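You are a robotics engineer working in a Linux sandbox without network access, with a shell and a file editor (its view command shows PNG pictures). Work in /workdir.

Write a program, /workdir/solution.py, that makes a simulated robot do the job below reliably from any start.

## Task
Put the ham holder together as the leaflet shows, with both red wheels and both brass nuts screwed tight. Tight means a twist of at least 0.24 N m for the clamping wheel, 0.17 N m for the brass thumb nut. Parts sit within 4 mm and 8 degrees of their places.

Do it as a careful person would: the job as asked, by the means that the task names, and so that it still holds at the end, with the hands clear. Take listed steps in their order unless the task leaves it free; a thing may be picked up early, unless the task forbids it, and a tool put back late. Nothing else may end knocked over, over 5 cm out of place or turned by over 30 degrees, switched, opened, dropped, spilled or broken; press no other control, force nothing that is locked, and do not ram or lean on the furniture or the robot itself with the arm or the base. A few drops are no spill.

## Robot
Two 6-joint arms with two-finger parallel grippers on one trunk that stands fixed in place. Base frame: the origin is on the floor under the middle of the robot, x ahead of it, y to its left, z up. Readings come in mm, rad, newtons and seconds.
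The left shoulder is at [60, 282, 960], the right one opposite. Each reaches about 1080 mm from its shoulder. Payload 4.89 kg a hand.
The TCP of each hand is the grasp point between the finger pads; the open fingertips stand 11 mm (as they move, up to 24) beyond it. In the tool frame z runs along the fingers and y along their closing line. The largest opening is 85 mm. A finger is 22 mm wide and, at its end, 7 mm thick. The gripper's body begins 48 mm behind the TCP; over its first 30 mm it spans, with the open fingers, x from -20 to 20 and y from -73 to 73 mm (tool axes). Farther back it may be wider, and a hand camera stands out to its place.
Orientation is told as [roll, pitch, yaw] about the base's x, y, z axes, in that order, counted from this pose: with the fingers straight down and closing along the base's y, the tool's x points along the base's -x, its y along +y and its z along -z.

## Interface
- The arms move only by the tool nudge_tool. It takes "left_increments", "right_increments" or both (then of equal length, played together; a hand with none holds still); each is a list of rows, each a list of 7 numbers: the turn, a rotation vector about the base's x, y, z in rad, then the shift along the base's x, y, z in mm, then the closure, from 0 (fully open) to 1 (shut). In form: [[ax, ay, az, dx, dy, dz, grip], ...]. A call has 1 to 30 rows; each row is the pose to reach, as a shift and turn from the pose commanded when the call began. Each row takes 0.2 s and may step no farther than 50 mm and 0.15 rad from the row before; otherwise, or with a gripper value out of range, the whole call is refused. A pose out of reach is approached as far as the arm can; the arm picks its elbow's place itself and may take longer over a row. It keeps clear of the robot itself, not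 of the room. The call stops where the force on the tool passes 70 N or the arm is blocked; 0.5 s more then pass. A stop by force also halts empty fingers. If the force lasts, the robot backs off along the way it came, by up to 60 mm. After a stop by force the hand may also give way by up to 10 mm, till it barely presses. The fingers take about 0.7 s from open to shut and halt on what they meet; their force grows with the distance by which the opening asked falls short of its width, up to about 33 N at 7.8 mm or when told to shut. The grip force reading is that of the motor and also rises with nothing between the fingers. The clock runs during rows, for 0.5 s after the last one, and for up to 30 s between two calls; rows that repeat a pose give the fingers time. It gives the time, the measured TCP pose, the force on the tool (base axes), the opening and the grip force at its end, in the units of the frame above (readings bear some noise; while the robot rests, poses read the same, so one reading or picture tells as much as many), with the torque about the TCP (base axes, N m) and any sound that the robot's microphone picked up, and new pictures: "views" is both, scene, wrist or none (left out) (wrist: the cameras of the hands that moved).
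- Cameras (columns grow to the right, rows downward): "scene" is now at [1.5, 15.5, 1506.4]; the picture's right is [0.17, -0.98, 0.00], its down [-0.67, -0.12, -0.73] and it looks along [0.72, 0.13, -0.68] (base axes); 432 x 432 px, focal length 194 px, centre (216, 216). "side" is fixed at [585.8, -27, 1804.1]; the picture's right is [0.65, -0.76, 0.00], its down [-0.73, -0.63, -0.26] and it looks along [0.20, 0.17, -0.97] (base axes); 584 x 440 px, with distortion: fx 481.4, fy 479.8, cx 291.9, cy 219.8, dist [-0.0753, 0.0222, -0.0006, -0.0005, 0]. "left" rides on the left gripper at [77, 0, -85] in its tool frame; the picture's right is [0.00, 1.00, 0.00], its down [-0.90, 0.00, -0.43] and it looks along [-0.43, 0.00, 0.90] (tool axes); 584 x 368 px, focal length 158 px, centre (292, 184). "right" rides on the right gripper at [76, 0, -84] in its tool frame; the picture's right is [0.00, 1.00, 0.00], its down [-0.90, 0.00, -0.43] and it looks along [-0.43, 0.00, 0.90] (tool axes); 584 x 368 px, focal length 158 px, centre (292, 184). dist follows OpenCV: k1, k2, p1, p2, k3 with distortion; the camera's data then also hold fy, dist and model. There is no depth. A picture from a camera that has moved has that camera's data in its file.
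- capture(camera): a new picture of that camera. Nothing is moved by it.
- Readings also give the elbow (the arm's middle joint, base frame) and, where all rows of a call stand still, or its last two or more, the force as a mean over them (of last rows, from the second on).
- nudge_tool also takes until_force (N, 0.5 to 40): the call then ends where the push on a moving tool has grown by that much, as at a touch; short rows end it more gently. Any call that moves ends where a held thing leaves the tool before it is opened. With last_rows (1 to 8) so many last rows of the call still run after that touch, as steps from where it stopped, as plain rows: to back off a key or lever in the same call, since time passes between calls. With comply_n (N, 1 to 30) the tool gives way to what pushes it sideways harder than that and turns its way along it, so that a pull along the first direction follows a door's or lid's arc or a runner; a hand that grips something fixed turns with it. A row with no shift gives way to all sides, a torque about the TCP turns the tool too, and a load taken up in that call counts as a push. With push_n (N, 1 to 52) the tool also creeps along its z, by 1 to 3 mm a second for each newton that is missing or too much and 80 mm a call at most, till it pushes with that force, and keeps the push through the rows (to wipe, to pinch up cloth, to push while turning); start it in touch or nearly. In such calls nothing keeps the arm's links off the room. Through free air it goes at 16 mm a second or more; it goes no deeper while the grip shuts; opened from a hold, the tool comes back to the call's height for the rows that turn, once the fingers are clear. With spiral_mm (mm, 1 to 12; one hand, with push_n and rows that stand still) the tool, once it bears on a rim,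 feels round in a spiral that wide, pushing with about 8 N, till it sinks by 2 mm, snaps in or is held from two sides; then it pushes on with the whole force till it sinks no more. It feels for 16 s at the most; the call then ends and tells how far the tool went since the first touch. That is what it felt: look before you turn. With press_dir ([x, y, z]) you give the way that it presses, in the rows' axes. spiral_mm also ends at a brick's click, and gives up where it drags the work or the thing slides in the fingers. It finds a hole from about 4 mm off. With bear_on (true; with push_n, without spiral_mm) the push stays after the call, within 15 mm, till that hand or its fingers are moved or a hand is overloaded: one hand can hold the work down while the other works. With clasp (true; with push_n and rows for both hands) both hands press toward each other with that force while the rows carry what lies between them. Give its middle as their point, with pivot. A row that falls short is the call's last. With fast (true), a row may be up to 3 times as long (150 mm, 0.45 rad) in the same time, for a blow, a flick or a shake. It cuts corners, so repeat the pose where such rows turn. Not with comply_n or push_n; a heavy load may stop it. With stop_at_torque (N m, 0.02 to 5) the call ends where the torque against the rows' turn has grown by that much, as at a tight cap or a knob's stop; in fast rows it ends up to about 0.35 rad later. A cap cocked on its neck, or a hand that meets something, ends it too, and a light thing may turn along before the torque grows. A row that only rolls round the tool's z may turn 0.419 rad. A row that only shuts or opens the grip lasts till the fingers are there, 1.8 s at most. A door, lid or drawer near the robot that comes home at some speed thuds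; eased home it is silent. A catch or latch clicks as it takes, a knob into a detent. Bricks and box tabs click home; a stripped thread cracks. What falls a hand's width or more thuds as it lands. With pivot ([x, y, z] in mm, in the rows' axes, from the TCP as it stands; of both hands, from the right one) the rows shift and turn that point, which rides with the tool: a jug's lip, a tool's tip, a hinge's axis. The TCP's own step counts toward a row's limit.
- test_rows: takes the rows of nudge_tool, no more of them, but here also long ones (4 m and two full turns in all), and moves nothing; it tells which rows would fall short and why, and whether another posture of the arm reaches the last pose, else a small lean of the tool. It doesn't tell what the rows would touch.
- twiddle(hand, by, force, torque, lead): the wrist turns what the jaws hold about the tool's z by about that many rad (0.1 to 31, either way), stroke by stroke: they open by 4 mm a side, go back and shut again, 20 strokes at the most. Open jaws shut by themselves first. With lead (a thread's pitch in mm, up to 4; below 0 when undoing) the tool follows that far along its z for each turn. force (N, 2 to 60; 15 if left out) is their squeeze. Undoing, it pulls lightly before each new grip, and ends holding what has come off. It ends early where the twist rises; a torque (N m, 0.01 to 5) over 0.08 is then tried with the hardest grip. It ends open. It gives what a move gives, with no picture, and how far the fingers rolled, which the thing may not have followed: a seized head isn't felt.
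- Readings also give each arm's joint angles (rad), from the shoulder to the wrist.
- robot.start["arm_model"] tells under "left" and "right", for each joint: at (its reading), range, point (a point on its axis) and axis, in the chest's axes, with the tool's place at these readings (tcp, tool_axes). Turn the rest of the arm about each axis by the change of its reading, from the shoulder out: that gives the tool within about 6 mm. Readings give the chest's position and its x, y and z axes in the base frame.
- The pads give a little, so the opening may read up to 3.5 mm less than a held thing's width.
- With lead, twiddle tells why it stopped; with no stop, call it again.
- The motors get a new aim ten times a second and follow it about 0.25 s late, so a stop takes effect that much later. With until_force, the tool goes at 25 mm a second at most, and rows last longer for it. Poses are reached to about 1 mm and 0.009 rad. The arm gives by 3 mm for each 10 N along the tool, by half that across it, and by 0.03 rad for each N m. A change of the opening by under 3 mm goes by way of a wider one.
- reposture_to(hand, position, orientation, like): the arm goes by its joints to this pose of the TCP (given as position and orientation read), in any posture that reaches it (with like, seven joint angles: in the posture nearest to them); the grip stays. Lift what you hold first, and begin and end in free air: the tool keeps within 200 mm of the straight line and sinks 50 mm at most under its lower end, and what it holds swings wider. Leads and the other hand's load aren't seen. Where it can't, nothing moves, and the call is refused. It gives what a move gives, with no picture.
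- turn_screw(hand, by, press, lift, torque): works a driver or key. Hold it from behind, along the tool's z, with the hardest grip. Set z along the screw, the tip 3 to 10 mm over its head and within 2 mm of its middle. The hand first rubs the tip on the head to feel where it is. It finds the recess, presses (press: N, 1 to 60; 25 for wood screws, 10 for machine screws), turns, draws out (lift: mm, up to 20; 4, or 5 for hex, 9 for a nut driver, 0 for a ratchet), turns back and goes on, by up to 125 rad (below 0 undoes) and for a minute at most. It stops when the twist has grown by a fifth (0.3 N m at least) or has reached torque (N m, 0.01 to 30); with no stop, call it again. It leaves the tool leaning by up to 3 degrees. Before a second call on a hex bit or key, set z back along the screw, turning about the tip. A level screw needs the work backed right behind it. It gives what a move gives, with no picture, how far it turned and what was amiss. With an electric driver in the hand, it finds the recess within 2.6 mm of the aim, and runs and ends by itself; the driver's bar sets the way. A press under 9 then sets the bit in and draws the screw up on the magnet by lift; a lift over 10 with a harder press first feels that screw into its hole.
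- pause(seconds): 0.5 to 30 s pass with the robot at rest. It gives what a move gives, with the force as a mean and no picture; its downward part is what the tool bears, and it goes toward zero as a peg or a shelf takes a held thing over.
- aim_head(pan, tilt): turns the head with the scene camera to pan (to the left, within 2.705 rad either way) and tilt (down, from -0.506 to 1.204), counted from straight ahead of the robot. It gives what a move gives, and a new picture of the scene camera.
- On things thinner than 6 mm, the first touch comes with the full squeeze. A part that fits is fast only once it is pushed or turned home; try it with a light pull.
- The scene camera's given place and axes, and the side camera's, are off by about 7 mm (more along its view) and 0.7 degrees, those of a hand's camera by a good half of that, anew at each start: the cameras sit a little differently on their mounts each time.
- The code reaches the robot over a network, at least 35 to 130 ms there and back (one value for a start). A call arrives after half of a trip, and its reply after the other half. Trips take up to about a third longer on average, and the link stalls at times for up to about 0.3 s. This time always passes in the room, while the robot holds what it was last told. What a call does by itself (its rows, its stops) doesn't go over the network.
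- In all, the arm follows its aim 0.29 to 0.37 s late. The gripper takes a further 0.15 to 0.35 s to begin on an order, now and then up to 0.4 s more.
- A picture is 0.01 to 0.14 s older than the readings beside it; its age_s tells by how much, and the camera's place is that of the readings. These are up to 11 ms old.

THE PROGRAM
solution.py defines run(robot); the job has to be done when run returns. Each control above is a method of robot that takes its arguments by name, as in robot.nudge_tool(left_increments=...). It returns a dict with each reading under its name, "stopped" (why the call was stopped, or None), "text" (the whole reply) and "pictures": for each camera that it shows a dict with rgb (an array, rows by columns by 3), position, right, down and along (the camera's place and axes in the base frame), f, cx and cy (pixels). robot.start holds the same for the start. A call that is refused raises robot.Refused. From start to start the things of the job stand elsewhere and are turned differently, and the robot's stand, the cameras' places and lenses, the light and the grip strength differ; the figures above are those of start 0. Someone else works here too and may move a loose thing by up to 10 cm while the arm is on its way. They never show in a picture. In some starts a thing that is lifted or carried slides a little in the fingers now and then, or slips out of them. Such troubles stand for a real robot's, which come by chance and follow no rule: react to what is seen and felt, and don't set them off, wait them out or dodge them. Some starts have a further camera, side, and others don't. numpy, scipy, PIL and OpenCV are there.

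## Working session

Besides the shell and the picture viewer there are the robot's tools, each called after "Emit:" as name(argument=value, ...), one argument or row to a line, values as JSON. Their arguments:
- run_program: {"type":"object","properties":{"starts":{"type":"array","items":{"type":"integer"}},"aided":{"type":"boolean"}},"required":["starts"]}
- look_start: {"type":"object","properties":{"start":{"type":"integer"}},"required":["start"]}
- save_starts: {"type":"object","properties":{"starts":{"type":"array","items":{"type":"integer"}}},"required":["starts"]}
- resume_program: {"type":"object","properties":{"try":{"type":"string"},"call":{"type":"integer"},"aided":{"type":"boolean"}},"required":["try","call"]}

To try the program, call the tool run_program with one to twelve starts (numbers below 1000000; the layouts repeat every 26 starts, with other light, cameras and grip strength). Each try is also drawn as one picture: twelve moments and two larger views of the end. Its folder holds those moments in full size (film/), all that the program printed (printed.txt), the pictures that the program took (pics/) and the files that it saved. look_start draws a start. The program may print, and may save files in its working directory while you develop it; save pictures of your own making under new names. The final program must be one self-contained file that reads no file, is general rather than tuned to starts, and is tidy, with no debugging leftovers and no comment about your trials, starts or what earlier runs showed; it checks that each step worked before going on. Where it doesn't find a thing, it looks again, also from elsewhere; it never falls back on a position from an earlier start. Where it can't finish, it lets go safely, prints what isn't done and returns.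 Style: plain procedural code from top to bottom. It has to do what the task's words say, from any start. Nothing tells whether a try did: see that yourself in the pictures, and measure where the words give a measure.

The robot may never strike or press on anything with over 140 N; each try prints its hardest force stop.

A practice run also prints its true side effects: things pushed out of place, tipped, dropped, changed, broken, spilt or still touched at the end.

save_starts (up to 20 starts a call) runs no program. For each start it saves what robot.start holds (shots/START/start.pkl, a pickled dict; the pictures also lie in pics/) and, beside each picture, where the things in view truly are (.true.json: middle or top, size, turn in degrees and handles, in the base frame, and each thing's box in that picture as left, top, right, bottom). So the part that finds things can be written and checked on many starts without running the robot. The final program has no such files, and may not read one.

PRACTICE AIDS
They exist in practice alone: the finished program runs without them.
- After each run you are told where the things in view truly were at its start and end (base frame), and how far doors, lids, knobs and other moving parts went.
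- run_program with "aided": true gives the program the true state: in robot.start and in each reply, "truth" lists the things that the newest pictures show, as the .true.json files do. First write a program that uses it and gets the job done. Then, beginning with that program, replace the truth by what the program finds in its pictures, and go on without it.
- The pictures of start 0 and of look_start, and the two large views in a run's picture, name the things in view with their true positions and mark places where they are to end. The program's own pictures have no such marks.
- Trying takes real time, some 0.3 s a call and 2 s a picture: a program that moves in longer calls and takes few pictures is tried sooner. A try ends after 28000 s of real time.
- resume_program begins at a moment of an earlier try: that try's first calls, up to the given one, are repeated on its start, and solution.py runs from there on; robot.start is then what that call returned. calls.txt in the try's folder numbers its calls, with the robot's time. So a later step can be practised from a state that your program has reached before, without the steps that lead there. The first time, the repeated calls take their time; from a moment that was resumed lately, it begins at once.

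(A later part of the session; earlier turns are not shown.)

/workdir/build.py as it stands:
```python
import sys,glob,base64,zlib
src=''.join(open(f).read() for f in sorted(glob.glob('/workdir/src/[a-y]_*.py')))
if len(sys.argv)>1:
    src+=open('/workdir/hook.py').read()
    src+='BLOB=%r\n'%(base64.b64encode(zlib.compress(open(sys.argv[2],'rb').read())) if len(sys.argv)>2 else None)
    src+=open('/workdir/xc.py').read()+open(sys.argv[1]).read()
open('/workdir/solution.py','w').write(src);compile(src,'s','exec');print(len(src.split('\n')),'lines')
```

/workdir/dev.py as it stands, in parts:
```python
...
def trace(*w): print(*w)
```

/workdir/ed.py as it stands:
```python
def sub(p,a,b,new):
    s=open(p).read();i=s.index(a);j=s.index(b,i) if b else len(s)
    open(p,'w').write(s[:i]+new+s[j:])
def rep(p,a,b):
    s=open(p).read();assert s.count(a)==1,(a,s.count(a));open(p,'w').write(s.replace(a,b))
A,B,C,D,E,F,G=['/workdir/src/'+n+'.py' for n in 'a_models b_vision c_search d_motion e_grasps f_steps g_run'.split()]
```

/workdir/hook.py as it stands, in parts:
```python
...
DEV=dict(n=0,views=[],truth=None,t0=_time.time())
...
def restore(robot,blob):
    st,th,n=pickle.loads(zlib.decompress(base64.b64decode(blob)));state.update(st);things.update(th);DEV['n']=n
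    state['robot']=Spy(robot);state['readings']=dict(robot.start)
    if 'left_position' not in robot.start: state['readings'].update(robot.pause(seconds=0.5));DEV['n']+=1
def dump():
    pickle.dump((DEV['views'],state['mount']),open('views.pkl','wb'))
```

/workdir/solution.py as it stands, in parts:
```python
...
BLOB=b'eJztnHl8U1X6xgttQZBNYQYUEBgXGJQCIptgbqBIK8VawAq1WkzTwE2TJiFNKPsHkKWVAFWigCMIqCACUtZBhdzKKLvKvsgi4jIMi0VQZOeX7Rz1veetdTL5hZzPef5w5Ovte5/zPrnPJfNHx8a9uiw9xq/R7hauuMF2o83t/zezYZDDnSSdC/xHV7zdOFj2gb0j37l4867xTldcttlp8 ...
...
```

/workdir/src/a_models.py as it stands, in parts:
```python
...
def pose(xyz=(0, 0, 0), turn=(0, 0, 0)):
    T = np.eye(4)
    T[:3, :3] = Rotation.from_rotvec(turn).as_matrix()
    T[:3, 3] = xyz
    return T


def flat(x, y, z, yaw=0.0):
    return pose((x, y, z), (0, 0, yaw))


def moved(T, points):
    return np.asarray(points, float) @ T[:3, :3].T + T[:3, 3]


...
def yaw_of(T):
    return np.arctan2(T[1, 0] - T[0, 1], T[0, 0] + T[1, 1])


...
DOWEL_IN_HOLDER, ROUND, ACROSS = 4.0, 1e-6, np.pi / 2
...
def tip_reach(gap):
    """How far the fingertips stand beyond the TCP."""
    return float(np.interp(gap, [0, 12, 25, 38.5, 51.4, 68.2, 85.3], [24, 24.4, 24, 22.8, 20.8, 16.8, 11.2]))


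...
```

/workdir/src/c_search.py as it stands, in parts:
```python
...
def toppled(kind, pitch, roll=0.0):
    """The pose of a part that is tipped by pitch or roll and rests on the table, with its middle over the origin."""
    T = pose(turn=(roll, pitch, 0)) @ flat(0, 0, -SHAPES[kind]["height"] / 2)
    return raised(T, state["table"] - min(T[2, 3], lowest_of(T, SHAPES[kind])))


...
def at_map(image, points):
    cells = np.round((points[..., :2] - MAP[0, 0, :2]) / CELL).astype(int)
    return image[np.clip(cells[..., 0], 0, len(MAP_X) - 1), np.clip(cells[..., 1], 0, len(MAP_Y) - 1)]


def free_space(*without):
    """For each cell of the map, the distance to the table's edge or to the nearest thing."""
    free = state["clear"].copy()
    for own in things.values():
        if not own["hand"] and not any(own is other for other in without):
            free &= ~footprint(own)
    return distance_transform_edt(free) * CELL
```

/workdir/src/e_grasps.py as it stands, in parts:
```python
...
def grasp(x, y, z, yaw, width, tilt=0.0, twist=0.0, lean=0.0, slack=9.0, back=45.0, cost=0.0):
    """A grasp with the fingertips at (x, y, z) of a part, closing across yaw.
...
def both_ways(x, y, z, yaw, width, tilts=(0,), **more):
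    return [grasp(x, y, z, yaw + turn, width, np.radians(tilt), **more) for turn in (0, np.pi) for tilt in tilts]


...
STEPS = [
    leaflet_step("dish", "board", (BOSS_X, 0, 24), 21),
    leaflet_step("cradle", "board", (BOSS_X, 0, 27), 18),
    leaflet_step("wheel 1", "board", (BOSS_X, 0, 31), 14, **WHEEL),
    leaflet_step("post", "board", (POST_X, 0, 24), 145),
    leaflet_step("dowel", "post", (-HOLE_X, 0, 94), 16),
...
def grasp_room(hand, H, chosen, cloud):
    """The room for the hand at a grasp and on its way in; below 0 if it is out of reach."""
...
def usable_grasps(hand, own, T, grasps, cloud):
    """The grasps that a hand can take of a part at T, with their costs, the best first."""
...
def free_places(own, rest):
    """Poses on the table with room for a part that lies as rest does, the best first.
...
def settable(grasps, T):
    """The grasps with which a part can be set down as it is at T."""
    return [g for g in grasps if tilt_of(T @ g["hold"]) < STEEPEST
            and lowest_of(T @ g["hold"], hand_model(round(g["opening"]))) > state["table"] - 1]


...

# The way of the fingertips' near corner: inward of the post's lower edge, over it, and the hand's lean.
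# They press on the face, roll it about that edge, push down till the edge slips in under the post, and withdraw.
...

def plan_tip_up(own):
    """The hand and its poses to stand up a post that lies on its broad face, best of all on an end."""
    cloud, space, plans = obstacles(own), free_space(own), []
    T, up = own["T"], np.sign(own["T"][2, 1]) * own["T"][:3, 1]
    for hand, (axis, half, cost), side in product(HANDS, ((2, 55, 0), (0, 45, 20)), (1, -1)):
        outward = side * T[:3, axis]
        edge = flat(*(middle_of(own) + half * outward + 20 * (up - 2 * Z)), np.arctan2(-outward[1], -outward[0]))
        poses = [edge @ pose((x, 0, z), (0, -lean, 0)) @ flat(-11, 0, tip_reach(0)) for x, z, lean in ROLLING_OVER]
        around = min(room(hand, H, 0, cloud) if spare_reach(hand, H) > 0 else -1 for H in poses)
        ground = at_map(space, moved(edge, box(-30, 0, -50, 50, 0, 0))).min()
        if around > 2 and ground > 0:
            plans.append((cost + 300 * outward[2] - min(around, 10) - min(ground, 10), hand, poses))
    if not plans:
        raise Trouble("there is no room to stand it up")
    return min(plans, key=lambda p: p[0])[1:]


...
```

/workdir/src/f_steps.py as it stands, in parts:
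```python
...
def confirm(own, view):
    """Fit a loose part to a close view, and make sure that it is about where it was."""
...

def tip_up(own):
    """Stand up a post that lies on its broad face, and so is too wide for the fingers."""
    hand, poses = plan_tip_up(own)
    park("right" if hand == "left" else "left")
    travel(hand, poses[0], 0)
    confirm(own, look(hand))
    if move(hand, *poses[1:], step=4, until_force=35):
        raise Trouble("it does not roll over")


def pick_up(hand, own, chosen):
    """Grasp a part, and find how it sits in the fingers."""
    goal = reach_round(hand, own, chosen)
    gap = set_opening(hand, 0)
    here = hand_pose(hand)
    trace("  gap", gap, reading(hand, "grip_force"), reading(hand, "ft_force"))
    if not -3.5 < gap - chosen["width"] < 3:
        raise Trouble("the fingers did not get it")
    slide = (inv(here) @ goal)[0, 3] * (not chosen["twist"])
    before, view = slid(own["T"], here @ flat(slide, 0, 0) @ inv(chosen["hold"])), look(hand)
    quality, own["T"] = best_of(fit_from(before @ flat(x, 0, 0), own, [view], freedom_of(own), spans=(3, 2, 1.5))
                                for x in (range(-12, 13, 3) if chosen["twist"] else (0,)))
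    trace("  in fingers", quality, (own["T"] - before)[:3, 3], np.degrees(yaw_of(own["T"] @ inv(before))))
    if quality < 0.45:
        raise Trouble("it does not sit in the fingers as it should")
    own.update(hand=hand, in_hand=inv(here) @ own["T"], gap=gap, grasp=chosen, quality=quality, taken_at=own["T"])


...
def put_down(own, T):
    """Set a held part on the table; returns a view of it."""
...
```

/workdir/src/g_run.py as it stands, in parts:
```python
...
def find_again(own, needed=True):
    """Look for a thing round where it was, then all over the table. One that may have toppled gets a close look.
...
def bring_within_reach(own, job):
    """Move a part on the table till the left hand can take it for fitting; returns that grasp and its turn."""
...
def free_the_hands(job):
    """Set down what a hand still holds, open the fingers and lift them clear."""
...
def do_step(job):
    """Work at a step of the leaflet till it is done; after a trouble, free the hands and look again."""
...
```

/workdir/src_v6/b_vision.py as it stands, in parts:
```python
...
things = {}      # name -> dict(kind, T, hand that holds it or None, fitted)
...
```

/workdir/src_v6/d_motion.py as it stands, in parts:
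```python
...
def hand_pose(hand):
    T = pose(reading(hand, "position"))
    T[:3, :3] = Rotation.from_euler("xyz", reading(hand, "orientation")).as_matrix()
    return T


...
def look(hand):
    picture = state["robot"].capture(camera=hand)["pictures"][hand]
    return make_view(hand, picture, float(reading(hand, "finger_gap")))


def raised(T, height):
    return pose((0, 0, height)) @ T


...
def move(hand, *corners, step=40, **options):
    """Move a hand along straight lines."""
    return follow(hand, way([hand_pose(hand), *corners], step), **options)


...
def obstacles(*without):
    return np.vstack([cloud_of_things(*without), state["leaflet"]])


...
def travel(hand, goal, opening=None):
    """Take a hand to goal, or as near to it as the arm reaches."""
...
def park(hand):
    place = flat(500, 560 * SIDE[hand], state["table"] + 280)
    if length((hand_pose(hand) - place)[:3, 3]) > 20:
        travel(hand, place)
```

```bash
cd /workdir && cat > p5.py <<'EOF'
exec(open('ed.py').read())
sub(E,"# The way of the fingertips' near corner",'\n\n\ndef plan_tip_up','''# The way asked of the fingertips' near corner: inward of the post's lower edge, over it, and the hand's lean.
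# They press on its face and draw it over that edge; the give of the arm carries it past its balance.
ROLLING_OVER = ((6, 70, 0), (6, 20, 0), (-35, 20, 0.25), (-55, 45, 0.25), (-65, 80, 0.25))''')
sub(F,'def tip_up(own):','def pick_up(','''def tip_up(own):
    """Try to stand up a post that lies on its broad face, and so is too wide for the fingers."""
    hand, poses = plan_tip_up(own)
    park("right" if hand == "left" else "left")
    travel(hand, poses[0], 0)
    confirm(own, look(hand))
    move(hand, *poses[1:3], step=4)
    move(hand, *poses[3:], step=8, until_force=10)


''')
EOF
python3 p5.py; cat > x17.py <<'EOF'
def post_truth():
    look('left');trace([list(t.values())[1:] for t in DEV['truth'] if 'post' in t['name']])
def knock_over(own,side=1,narrow=False):
    T=own['T']@flat(0,0,0,np.pi/2*narrow);H=T@flat(0,-side*(70 if narrow else 45),100+tip_reach(0),np.pi/2)
    H=min((H,H@flat(0,0,0,np.pi)),key=lambda H:abs(yaw_of(H)))
    park('right');travel('left',H,0);move('left',pose(T[:3,1]*side*(110 if narrow else 75))@H,step=6 if not narrow else 40);move('left',raised(hand_pose('left'),90))
def lay_narrow(own):
    g=grasp(0,0,75,np.pi,40,-0.55,back=55)
    for g in both_ways(0,0,80,0,40,(-35,),back=55):
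        for pitch in (ACROSS,-ACROSS):
            for _,lack,T in free_places(own,toppled('post',pitch))[:200]:
                if settable([g],T) and grasp_room('left',T@g['hold'],g,obstacles(own))>6 and usable_grasps('left',own,own['T'],[g],obstacles(own)):
                    pick_up('left',own,g);put_down(own,T);return
    trace('NO WAY')
def run(robot):
    try:
        restore(robot,BLOB)
        own=things['post'];job=STEPS[3]
        for k in range(4):
            for _ in range(3):
                try: bring_within_reach(own,job);break
                except Trouble as t: trace('TROUBLE',t);free_the_hands(job);find_again(own)
            post_truth();T=own['T']
            side=max((1,-1),key=lambda s:at_map(free_space(own),moved(T,[(x,s*y,0) for x in(-45,0,45) for y in (60,100,140,180)])).min())
            if k%2: knock_over(own,side)
            else: lay_narrow(own)
            find_again(own);post_truth()
        do_step(STEPS[2]);do_step(job)
    except Exception as e:
        import traceback;traceback.print_exc(file=TRACE);print('FAILED',repr(e))
    finally: dump();TRACE.flush()
EOF
python3 build.py x17.py runs/047_start14/cp_m.pkl
```

```text
2074 lines
```

Emit:
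resume_program(
  try="runs/047_start14",
  call=115,
  aided=true,
)

```text
start 14: the program ran to its end; ended at 844 s after 303 calls; force stops 1, the hardest at 70 N; side effects: none; picture: runs/059_start14/film.png
truly, at the start (base frame, mm): ham holder board middle [934.0, 231.0, 824.0], turned -83.0 degrees; fat dish middle [950.0, 574.0, 748.0], turned -102.0 degrees; ham cradle middle [745.0, 518.0, 763.0], turned -60.0 degrees; wooden post middle [933.0, -62.0, 795.0], turned -102.0 degrees; dowel middle [664.0, 323.0, 760.0], turned -110.0 degrees; cross arm middle [794.0, -144.0, 772.0], turned -103.0 degrees; hoof saddle middle [768.0, -41.0, 753.0], turned -91.0 degrees; clamp bar middle [713.0, 103.0, 750.0], turned 21.0 degrees; clamping wheel middle [786.0, 309.0, 750.0], turned -69.0 degrees; brass thumb nut middle [652.0, 248.0, 748.0], turned -65.0 degrees; clamping wheel middle [758.0, 383.0, 750.0], turned -104.0 degrees; brass thumb nut middle [796.0, 191.0, 748.0], turned -108.0 degrees; dowel holder middle [664.0, 323.0, 750.0], turned -110.0 degrees
truly, at the end (base frame, mm): ham holder board middle [832.0, 594.0, 824.0], turned -69.0 degrees; fat dish middle [790.0, 702.0, 772.0], turned -79.0 degrees; ham cradle middle [790.0, 702.0, 790.0], turned -69.0 degrees; wooden post middle [882.0, 463.0, 819.0], turned -69.0 degrees; dowel middle [664.0, 323.0, 760.0], turned -110.0 degrees; cross arm middle [794.0, -144.0, 772.0], turned -103.0 degrees; hoof saddle middle [768.0, -41.0, 753.0], turned -91.0 degrees; clamp bar middle [713.0, 103.0, 750.0], turned 21.0 degrees; clamping wheel middle [786.0, 309.0, 750.0], turned -69.0 degrees; brass thumb nut middle [652.0, 248.0, 748.0], turned -65.0 degrees; clamping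 wheel middle [791.0, 702.0, 781.0], turned -148.0 degrees; brass thumb nut middle [796.0, 191.0, 748.0], turned -108.0 degrees; dowel holder middle [664.0, 323.0, 750.0], turned -110.0 degrees; leaflet middle [1183.0, 177.0, 873.0], turned -93.0 degrees
```

```bash
cd /workdir && grep -v "seen\|flipped\|twist\|stroke\|lower" runs/059_start14/trace.txt | cut -c1-150
```

```text
     >> nudge_tool {} | stopped in row 22 (left hand): the force on the tool passed its limit at 70 N (the readings are from after the stop); the comm
[125 t=231 r=21]   search post [0.   0.91] [865.89  64.45 759.56] [959.8   45.34 759.56] [90.   89.59]
[131 t=244 r=34]   search post [0.   0.98] [959.8   45.34 759.56] [959.89  45.44 759.55] [ 90.   -90.66]
[141 t=267 r=54]   search post [0.   0.99] [960.15  45.35 759.55] [953.92  46.15 759.56] [90.   95.64]
[147 t=280 r=66]   search post [0.   0.97] [953.92  46.15 759.56] [846.67  69.83 759.56] [ 90. -91.]
[157 t=303 r=86]   search post [0.   0.95] [846.66  69.89 759.56] [845.85  70.15 739.56] [   0.   -102.63]
[163 t=317 r=97]   search post [0.   0.92] [845.85  70.15 739.56] [845.76  70.15 739.56] [   0.   -102.66]
[164 t=317 r=99] [[[846.0, 71.0, 795.0], [90.0, 40.0, 110.0], -103.0, 0, [740.0, 850.0]]]
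[168 t=328 r=106]   gap 40.2 25.3 [-0.4 -0.3 -0.4]
[169 t=328 r=106]   in fingers 0.89 [-0.13 -0.36 -0.  ] 0.2
[171 t=333 r=113]   hold 0.95 [0.1  0.22] free 0.95 0.44 [-0.07  0.24  0.34] 0.09 40.2 -0.05
[173 t=337 r=117]   down [ 0.36  0.1  -0.77]
[183 t=354 r=138]   search post [0.   0.97] [899.64 124.55 784.56] [824.31  43.19 784.56] [  90.   -132.73]
[189 t=368 r=151]   search post [0.   0.94] [824.31  43.19 784.56] [824.54  43.45 784.56] [90.   47.24]
[190 t=368 r=153] [[[862.0, 84.0, 785.0], [90.0, 40.0, 110.0], 66.0, 90, [740.0, 830.0]]]
[190 t=368 r=155]  shift left [899.22 124.21] [880. 138.] [60.  0.]
[194 t=380 r=166]   gap 41.4 25.4 [ 0.  -0.7 -1.3]
[195 t=380 r=168]   in fingers 0.98 [-1.08  0.12  0.  ] 0.41
[197 t=385 r=176]   hold 0.95 [0.24 0.33] free 0.97 1.92 [ 1.12  0.22 -0.81] 0.31 41.4 0.13
[199 t=389 r=180]   down [ 1.03 -0.54  0.6 ]
[208 t=402 r=196]   search post [0.   0.95] [881.03 137.46 739.56] [880.93 136.95 739.56] [   0.   -102.35]
[214 t=415 r=207]   search post [0.   0.92] [880.93 136.95 739.56] [881.02 136.81 739.56] [   0.   -102.33]
[215 t=415 r=209] [[[881.0, 137.0, 795.0], [90.0, 40.0, 110.0], -102.0, 0, [740.0, 850.0]]]
[224 t=434 r=227]   search post [0.   0.96] [881.02 136.81 739.56] [992.98 112.11 759.56] [ 90.   169.01]
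[230 t=447 r=240]   search post [0.   0.97] [992.98 112.11 759.56] [993.16 112.5  759.56] [  90.   -157.35]
[231 t=447 r=242] [[[940.0, 124.0, 760.0], [90.0, 40.0, 110.0], -102.0, 90, [740.0, 780.0]]]
[241 t=470 r=266]   search post [0.   0.96] [993.66 112.16 759.56] [882.89 137.09 739.56] [   0.  -102.7]
[247 t=483 r=278]   search post [0.   0.93] [882.89 137.09 739.56] [882.75 137.04 739.56] [   0.   -102.66]
[248 t=483 r=280] [[[883.0, 137.0, 795.0], [90.0, 40.0, 110.0], -103.0, 0, [740.0, 850.0]]]
[253 t=495 r=288]   gap 40.0 25.7 [ 0.4  0.  -0.8]
[254 t=495 r=289]   in fingers 0.92 [-0.06  0.44  0.  ] 0.22
[256 t=500 r=295]   hold 0.96 [0.18 0.27] free 0.95 0.26 [0.21 0.26 0.32] 0.11 40.0 0.16
[258 t=504 r=298]   down [ 0.41 -0.29 -0.2 ]
[268 t=521 r=312]   search post [0.   0.97] [917.68 178.16 784.56] [842.81  97.41 784.56] [  90.   -132.69]
[274 t=534 r=325]   search post [0.   0.94] [842.81  97.41 784.56] [842.95  97.32 784.56] [90.   47.27]
[275 t=534 r=327] [[[881.0, 138.0, 785.0], [90.0, 40.0, 110.0], 120.0, 90, [740.0, 830.0]]]
[275 t=534 r=328]  shift left [917.58 178.13] [898. 174.] [60.  0.]
[277 t=542 r=333]   review holder 0.59
[280 t=547 r=336]   gap 40.9 25.4 [ 0.  -0.1  0.1]
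[281 t=547 r=337]   in fingers 0.98 [0.1  0.07 0.  ] -0.1
[283 t=551 r=342]   hold 0.97 [-0.02  0.55] free 0.93 2.31 [ 0.75  0.45 -1.21] 0.62 40.9 -1.15
[285 t=555 r=345]   down [-0.72  0.05  0.11]
[294 t=568 r=357]   search post [0.   0.95] [897.28 174.05 739.56] [897.47 174.07 739.56] [   0.   -102.67]
[300 t=580 r=370]   search post [0.   0.93] [897.47 174.07 739.56] [897.62 174.07 739.56] [   0.   -102.58]
[301 t=580 r=373] [[[898.0, 174.0, 795.0], [90.0, 40.0, 110.0], -103.0, 0, [740.0, 850.0]]]
[310 t=601 r=391]   search post [0.   0.95] [897.62 174.07 739.56] [1007.91  149.87  759.56] [90.   97.49]
[316 t=614 r=404]   search post [0.  0.9] [1007.91  149.87  759.56] [998.12  71.25 759.56] [  90.   -144.96]
[317 t=614 r=405] [[[945.0, 85.0, 760.0], [90.0, 40.0, 110.0], -104.0, 90, [740.0, 780.0]]]
[317 t=614 r=405] wheel 1
[322 t=630 r=422]   gap 33.1 25.5 [ 0.4 -0.4  0. ]
[323 t=630 r=423]   in fingers 0.94 [-0.46  0.43  0.  ] -0.0
[326 t=635 r=431]   hold 0.9 [ 0.29 -0.43] free 0.9 0.46 [ 0.02 -0.4   0.37] -0.0 33.1 0.23
[326 t=635 r=431]   assembly 0.95 [-0.2  -0.32 -0.  ] 0.03
[367 t=730 r=553]   assembly 0.96 [-0.9  -0.17 -0.  ] 0.21
[367 t=730 r=553]   placed 0.91 [ 0.55 -0.43  0.  ] -0.0 0.92
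[367 t=730 r=553] post
[377 t=755 r=576]   search post [0.   0.97] [998.44  70.86 759.56] [889.85  97.8  739.56] [   0.   -103.41]
[383 t=767 r=589]   search post [0.   0.93] [889.85  97.8  739.56] [889.9   97.64 739.56] [   0.   -103.42]
[386 t=777 r=597]   assembly 0.86 [ 0.2  -0.18 -0.  ] 0.0
[391 t=787 r=606]   gap 39.9 26.0 [-0.1 -0.2 -0.9]
[392 t=787 r=607]   in fingers 0.97 [-0.48  0.42 -0.  ] -0.02
[395 t=793 r=615]   hold 0.87 [0.45 0.07] free 0.88 0.52 [ 0.68  0.   -0.38] 0.02 39.9 0.15
[395 t=793 r=615]   assembly 0.96 [-0.03 -0.05 -0.  ] -0.0
[400 t=800 r=623]   hold 0.84 [-0.21  0.34] free 0.87 1.04 [ 0.21  0.27 -0.66] -0.12 39.9 -0.14
[403 t=804 r=629]   hold 0.85 [ 0.35 -0.41] free 0.87 0.62 [ 0.57 -0.45 -0.36] -0.1 39.9 0.16
[415 t=841 r=670]   hold 0.87 [ 0.02 -0.26] free 0.86 0.73 [ 0.18 -0.32 -0.51] -0.1 39.9 0.01
[418 t=844 r=673]   assembly 0.85 [ 0.11 -0.46 -0.  ] -0.03
[418 t=844 r=673]   placed 0.85 [ 0.03 -0.12 -0.  ] 0.01 0.87
```

```bash
cd /workdir && cat x13.py && time python3 t20.py 2>&1 | tail -20; python3 clean.py
```

```text
plain_run=run;real_travel=travel;real_find=find_again
RNG={}
def travel(hand,goal,opening=None):
    own=load_of(hand);rng=RNG['r']
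    if own and not own.get('dropped') and not pitch_of(own['kind'],own['taken_at']) and length((own['T']-own['taken_at'])[:3,3])<3 and rng.random()<(0.3 if own['kind'] in('post','dowel') else 0.55):
        own['dropped']=True
        corners=free_way(hand,goal,float(reading(hand,'finger_gap')));here=hand_pose(hand)
        poses=[drawn_in(hand,H) for H in way([here,*corners],30)][:rng.integers(5,13)]
        a=rng.uniform(0,7);t=rng.choice([0,.15,.3]);n=len(poses)
        for k in range(1,4):
            if n>4: poses[n-4+k]=poses[n-4+k]@pose(turn=(t*k/3*np.cos(a),t*k/3*np.sin(a),0))
        g=1-(own['gap']+14)/FULL_GAP
        rows=[[*turn_of(T@inv(here)).tolist(),*(T-here)[:3,3].tolist(),1.0 if k<n-2 else g] for k,T in enumerate(poses)]
        try: rep=state['robot'].nudge_tool(**{hand+'_increments':rows})
        except state['robot'].Refused: return real_travel(hand,goal,opening)
        state['readings'].update(rep);state['grip'][hand]=g;set_opening(hand,own['gap']+14)
        T=hand_pose(hand)@own['in_hand'];trace('INDUCED',own['kind'],T[:3,3].round(),t)
        own.update(hand=None,astray=True,T=flat(*T[:2,3],state['table'],heading_of(T)))
        raise Trouble('induced drop')
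    return real_travel(hand,goal,opening)
def find_again(own,needed=True):
    try: real_find(own,needed)
    finally: trace('FOUND',own['kind'],own['astray'],round(np.degrees(tilt_of(own['T']))),middle_of(own).round(),truth_of(own['kind'],middle_of(own)))
def undo_test():
    for job in STEPS[::-1]:
        own=things[job['name']]
        if not job['pitch'] or not own['fitted']: continue
        g=own['grasp'];cloud=obstacles(own)
        H=max((flat(*place_of(job)[:3,3],y)@flat(0,0,g['hold'][2,3]) for y in np.arange(-1.5,1.6,.3)),key=lambda H:min(room('left',H,g['opening'],cloud),8)-abs(yaw_of(H)))
        travel('left',H@g['back'],g['opening']);move('left',H,step=8,until_force=5);home_in('left',H,.7);set_opening('left',0)
        tw=[felt('left')[5]]
        for k in range(14):
            roll_hand(0.03);tw.append(np.mean([felt('left')[5] for _ in range(2)]))
        trace('UNDO',job['name'],own['twist'],np.array(tw))
        set_opening('left',g['opening']);move('left',drawn_in('left',hand_pose('left')@g['back']),step=15)
def run(robot):
    RNG['r']=np.random.default_rng(int(abs(robot.start['left_ft_force'][0]*1000+robot.start['left_position'][0]*10))+SEED)
    try:
        plain_run(Spy(robot));undo_test()
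    except Exception as e:
        import traceback;traceback.print_exc(file=TRACE);print('FAILED',repr(e))
    finally: dump();TRACE.flush()
SEED=0
def truth_of(kind,near):
    ts=[t for t in (DEV['truth'] or []) if KIND.get(t['name'])==kind]
    if not ts: return None
    t=min(ts,key=lambda t:length(np.array(t['centre'][:2])-near[:2]));return np.array(t['centre']),t['foot_top_z']
36s1 nut 1 3.14 [713.97 -12.5  747.8 ] [180. 180.] 56 [0, 0] near 1.1
   plan left [  0.   0. 180.] [682.   30.  755.8] 10.1
36s1 wheel 1 3.14 [710.81 286.77 749.8 ] [ 180. -180.] 56 [8, 4] near 19.5
   plan left [30. 60. 90.] [664.  254.  756.8] 1.4
39s20 wheel 1 1.08 [773.69 435.56 756.67] [ 61.88 116.84] 56 [0, 0] near 1.7
   plan left [36.93 36.93 61.88] [721.98 454.13 751.95] 3.6
39s20 wheel 1 1.08 [773.43 436.01 756.26] [ 56.53 116.49] 56 [0, 0] near 1.8
   plan left [40.89 36.93 61.88] [721.93 454.11 751.95] 2.8
39s20 wheel 1 1.08 [773.63 436.04 756.47] [ 56.31 118.31] 56 [0, 0] near 1.6
   plan left [41.05 36.93 61.88] [722.18 454.24 751.95] 2.8
36s1 bar 0 [805.29 129.04 765.8 ] [  12.32 -131.56] 36 [0, 0] near -0.3
   plan left [ 1.05 12.28  0.  ] [700.  120.  739.8] 2.9
36s1 dowel 1.57 [718.88 191.46 745.8 ] [  90.   -178.45] 56 [0, 0] near 3.7
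   plan left [25. 25. 90.] [697.99 138.43 745.8 ] 2.3
36s1 saddle 3.14 [ 761.43 -101.4   752.8 ] [ 180.   -142.35] 2 [0, 0] near 0.9
   plan left [  0.   0. 180.] [ 718.  -186.   765.8] 5.4
unused top-level: []
1967 lines
real	0m37.350s
user	0m34.932s
sys	0m2.208s
```

```bash
cd /workdir; ls; wc -l solution.py src/*.py; cp -r src src_v7 2>/dev/null; cp solution.py clean_v7.py; python3 -c "import ast;ast.parse(open('solution.py').read());print('ok')"
```

```text
P.pkl
P2.pkl
ba.py
build.py
cal0.pkl
clean.py
clean_v6.py
crop.py
dev.py
e1.py
e2.py
e3.py
ed.py
free.pkl
hook.py
lay.py
meas.py
meas2.py
meas3.py
mont.py
names.py
p1.py
p2.py
p3.py
p4.py
p5.py
pics
pushes.py
runs
shots
show.py
sm.py
solution.py
sr.py
src
src_v1
src_v2
src_v3
src_v4
src_v5
src_v6
start0
t1.py
t10.py
t11.py
t12.py
t13.py
t14.py
t15.py
t16.py
t17.py
t18.py
t19.py
t2.py
t20.py
t21.py
t3.py
t4.py
t5.py
t6.py
t7.py
t8.py
t9.py
tabmap.py
tri.py
up.py
v
x1.py
x10.py
x11.py
x12.py
x13.py
x14.py
x15.py
x16.py
x17.py
x18.py
x2.py
x3.py
x4.py
x5.py
x6.py
x7.py
x8.py
x9.py
xc.py
xlib.py
  1966 solution.py
   238 src/a_models.py
   229 src/b_vision.py
   335 src/c_search.py
   229 src/d_motion.py
   369 src/e_grasps.py
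   371 src/f_steps.py
   221 src/g_run.py
  3958 total
ok
```

Emit:
run_program(
  starts=[53],
)

```text
start 53: the program ran to its end; ended at 1776 s after 1235 calls; force stops 0; side effects: none; picture: runs/060_start53/film.png
truly, at the start (base frame, mm): ham holder board middle [876.0, 238.0, 824.0], turned -90.0 degrees; fat dish middle [963.0, 543.0, 748.0], turned -114.0 degrees; ham cradle middle [712.0, 498.0, 763.0], turned -90.0 degrees; wooden post middle [1001.0, -135.0, 795.0], turned -110.0 degrees; dowel middle [753.0, 332.0, 760.0], turned -106.0 degrees; cross arm middle [844.0, -145.0, 772.0], turned -107.0 degrees; hoof saddle middle [717.0, -30.0, 753.0], turned -89.0 degrees; clamp bar middle [744.0, 92.0, 750.0], turned 16.0 degrees; clamping wheel middle [679.0, 271.0, 750.0], turned -61.0 degrees; brass thumb nut middle [663.0, 188.0, 748.0], turned -65.0 degrees; clamping wheel middle [692.0, 343.0, 750.0], turned -92.0 degrees; brass thumb nut middle [713.0, 213.0, 748.0], turned -73.0 degrees; dowel holder middle [753.0, 332.0, 750.0], turned -106.0 degrees
truly, at the end (base frame, mm): ham holder board middle [854.0, 590.0, 824.0], turned -87.0 degrees; fat dish middle [848.0, 704.0, 772.0], turned -113.0 degrees; ham cradle middle [848.0, 704.0, 790.0], turned -87.0 degrees; wooden post middle [862.0, 450.0, 819.0], turned -86.0 degrees; dowel middle [860.0, 475.0, 874.0], turned -116.0 degrees; cross arm middle [861.0, 461.0, 906.0], turned -87.0 degrees; hoof saddle middle [858.0, 501.0, 907.0], turned -87.0 degrees; clamp bar middle [858.0, 501.0, 930.0], turned 93.0 degrees; clamping wheel middle [847.0, 705.0, 781.0], turned -82.0 degrees; brass thumb nut middle [799.0, 497.0, 933.0], turned -104.0 degrees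; clamping wheel middle [863.0, 426.0, 904.0], turned -123.0 degrees; brass thumb nut middle [919.0, 503.0, 933.0], turned -90.0 degrees; dowel holder middle [753.0, 332.0, 750.0], turned -106.0 degrees
The ham holder is put together.
```

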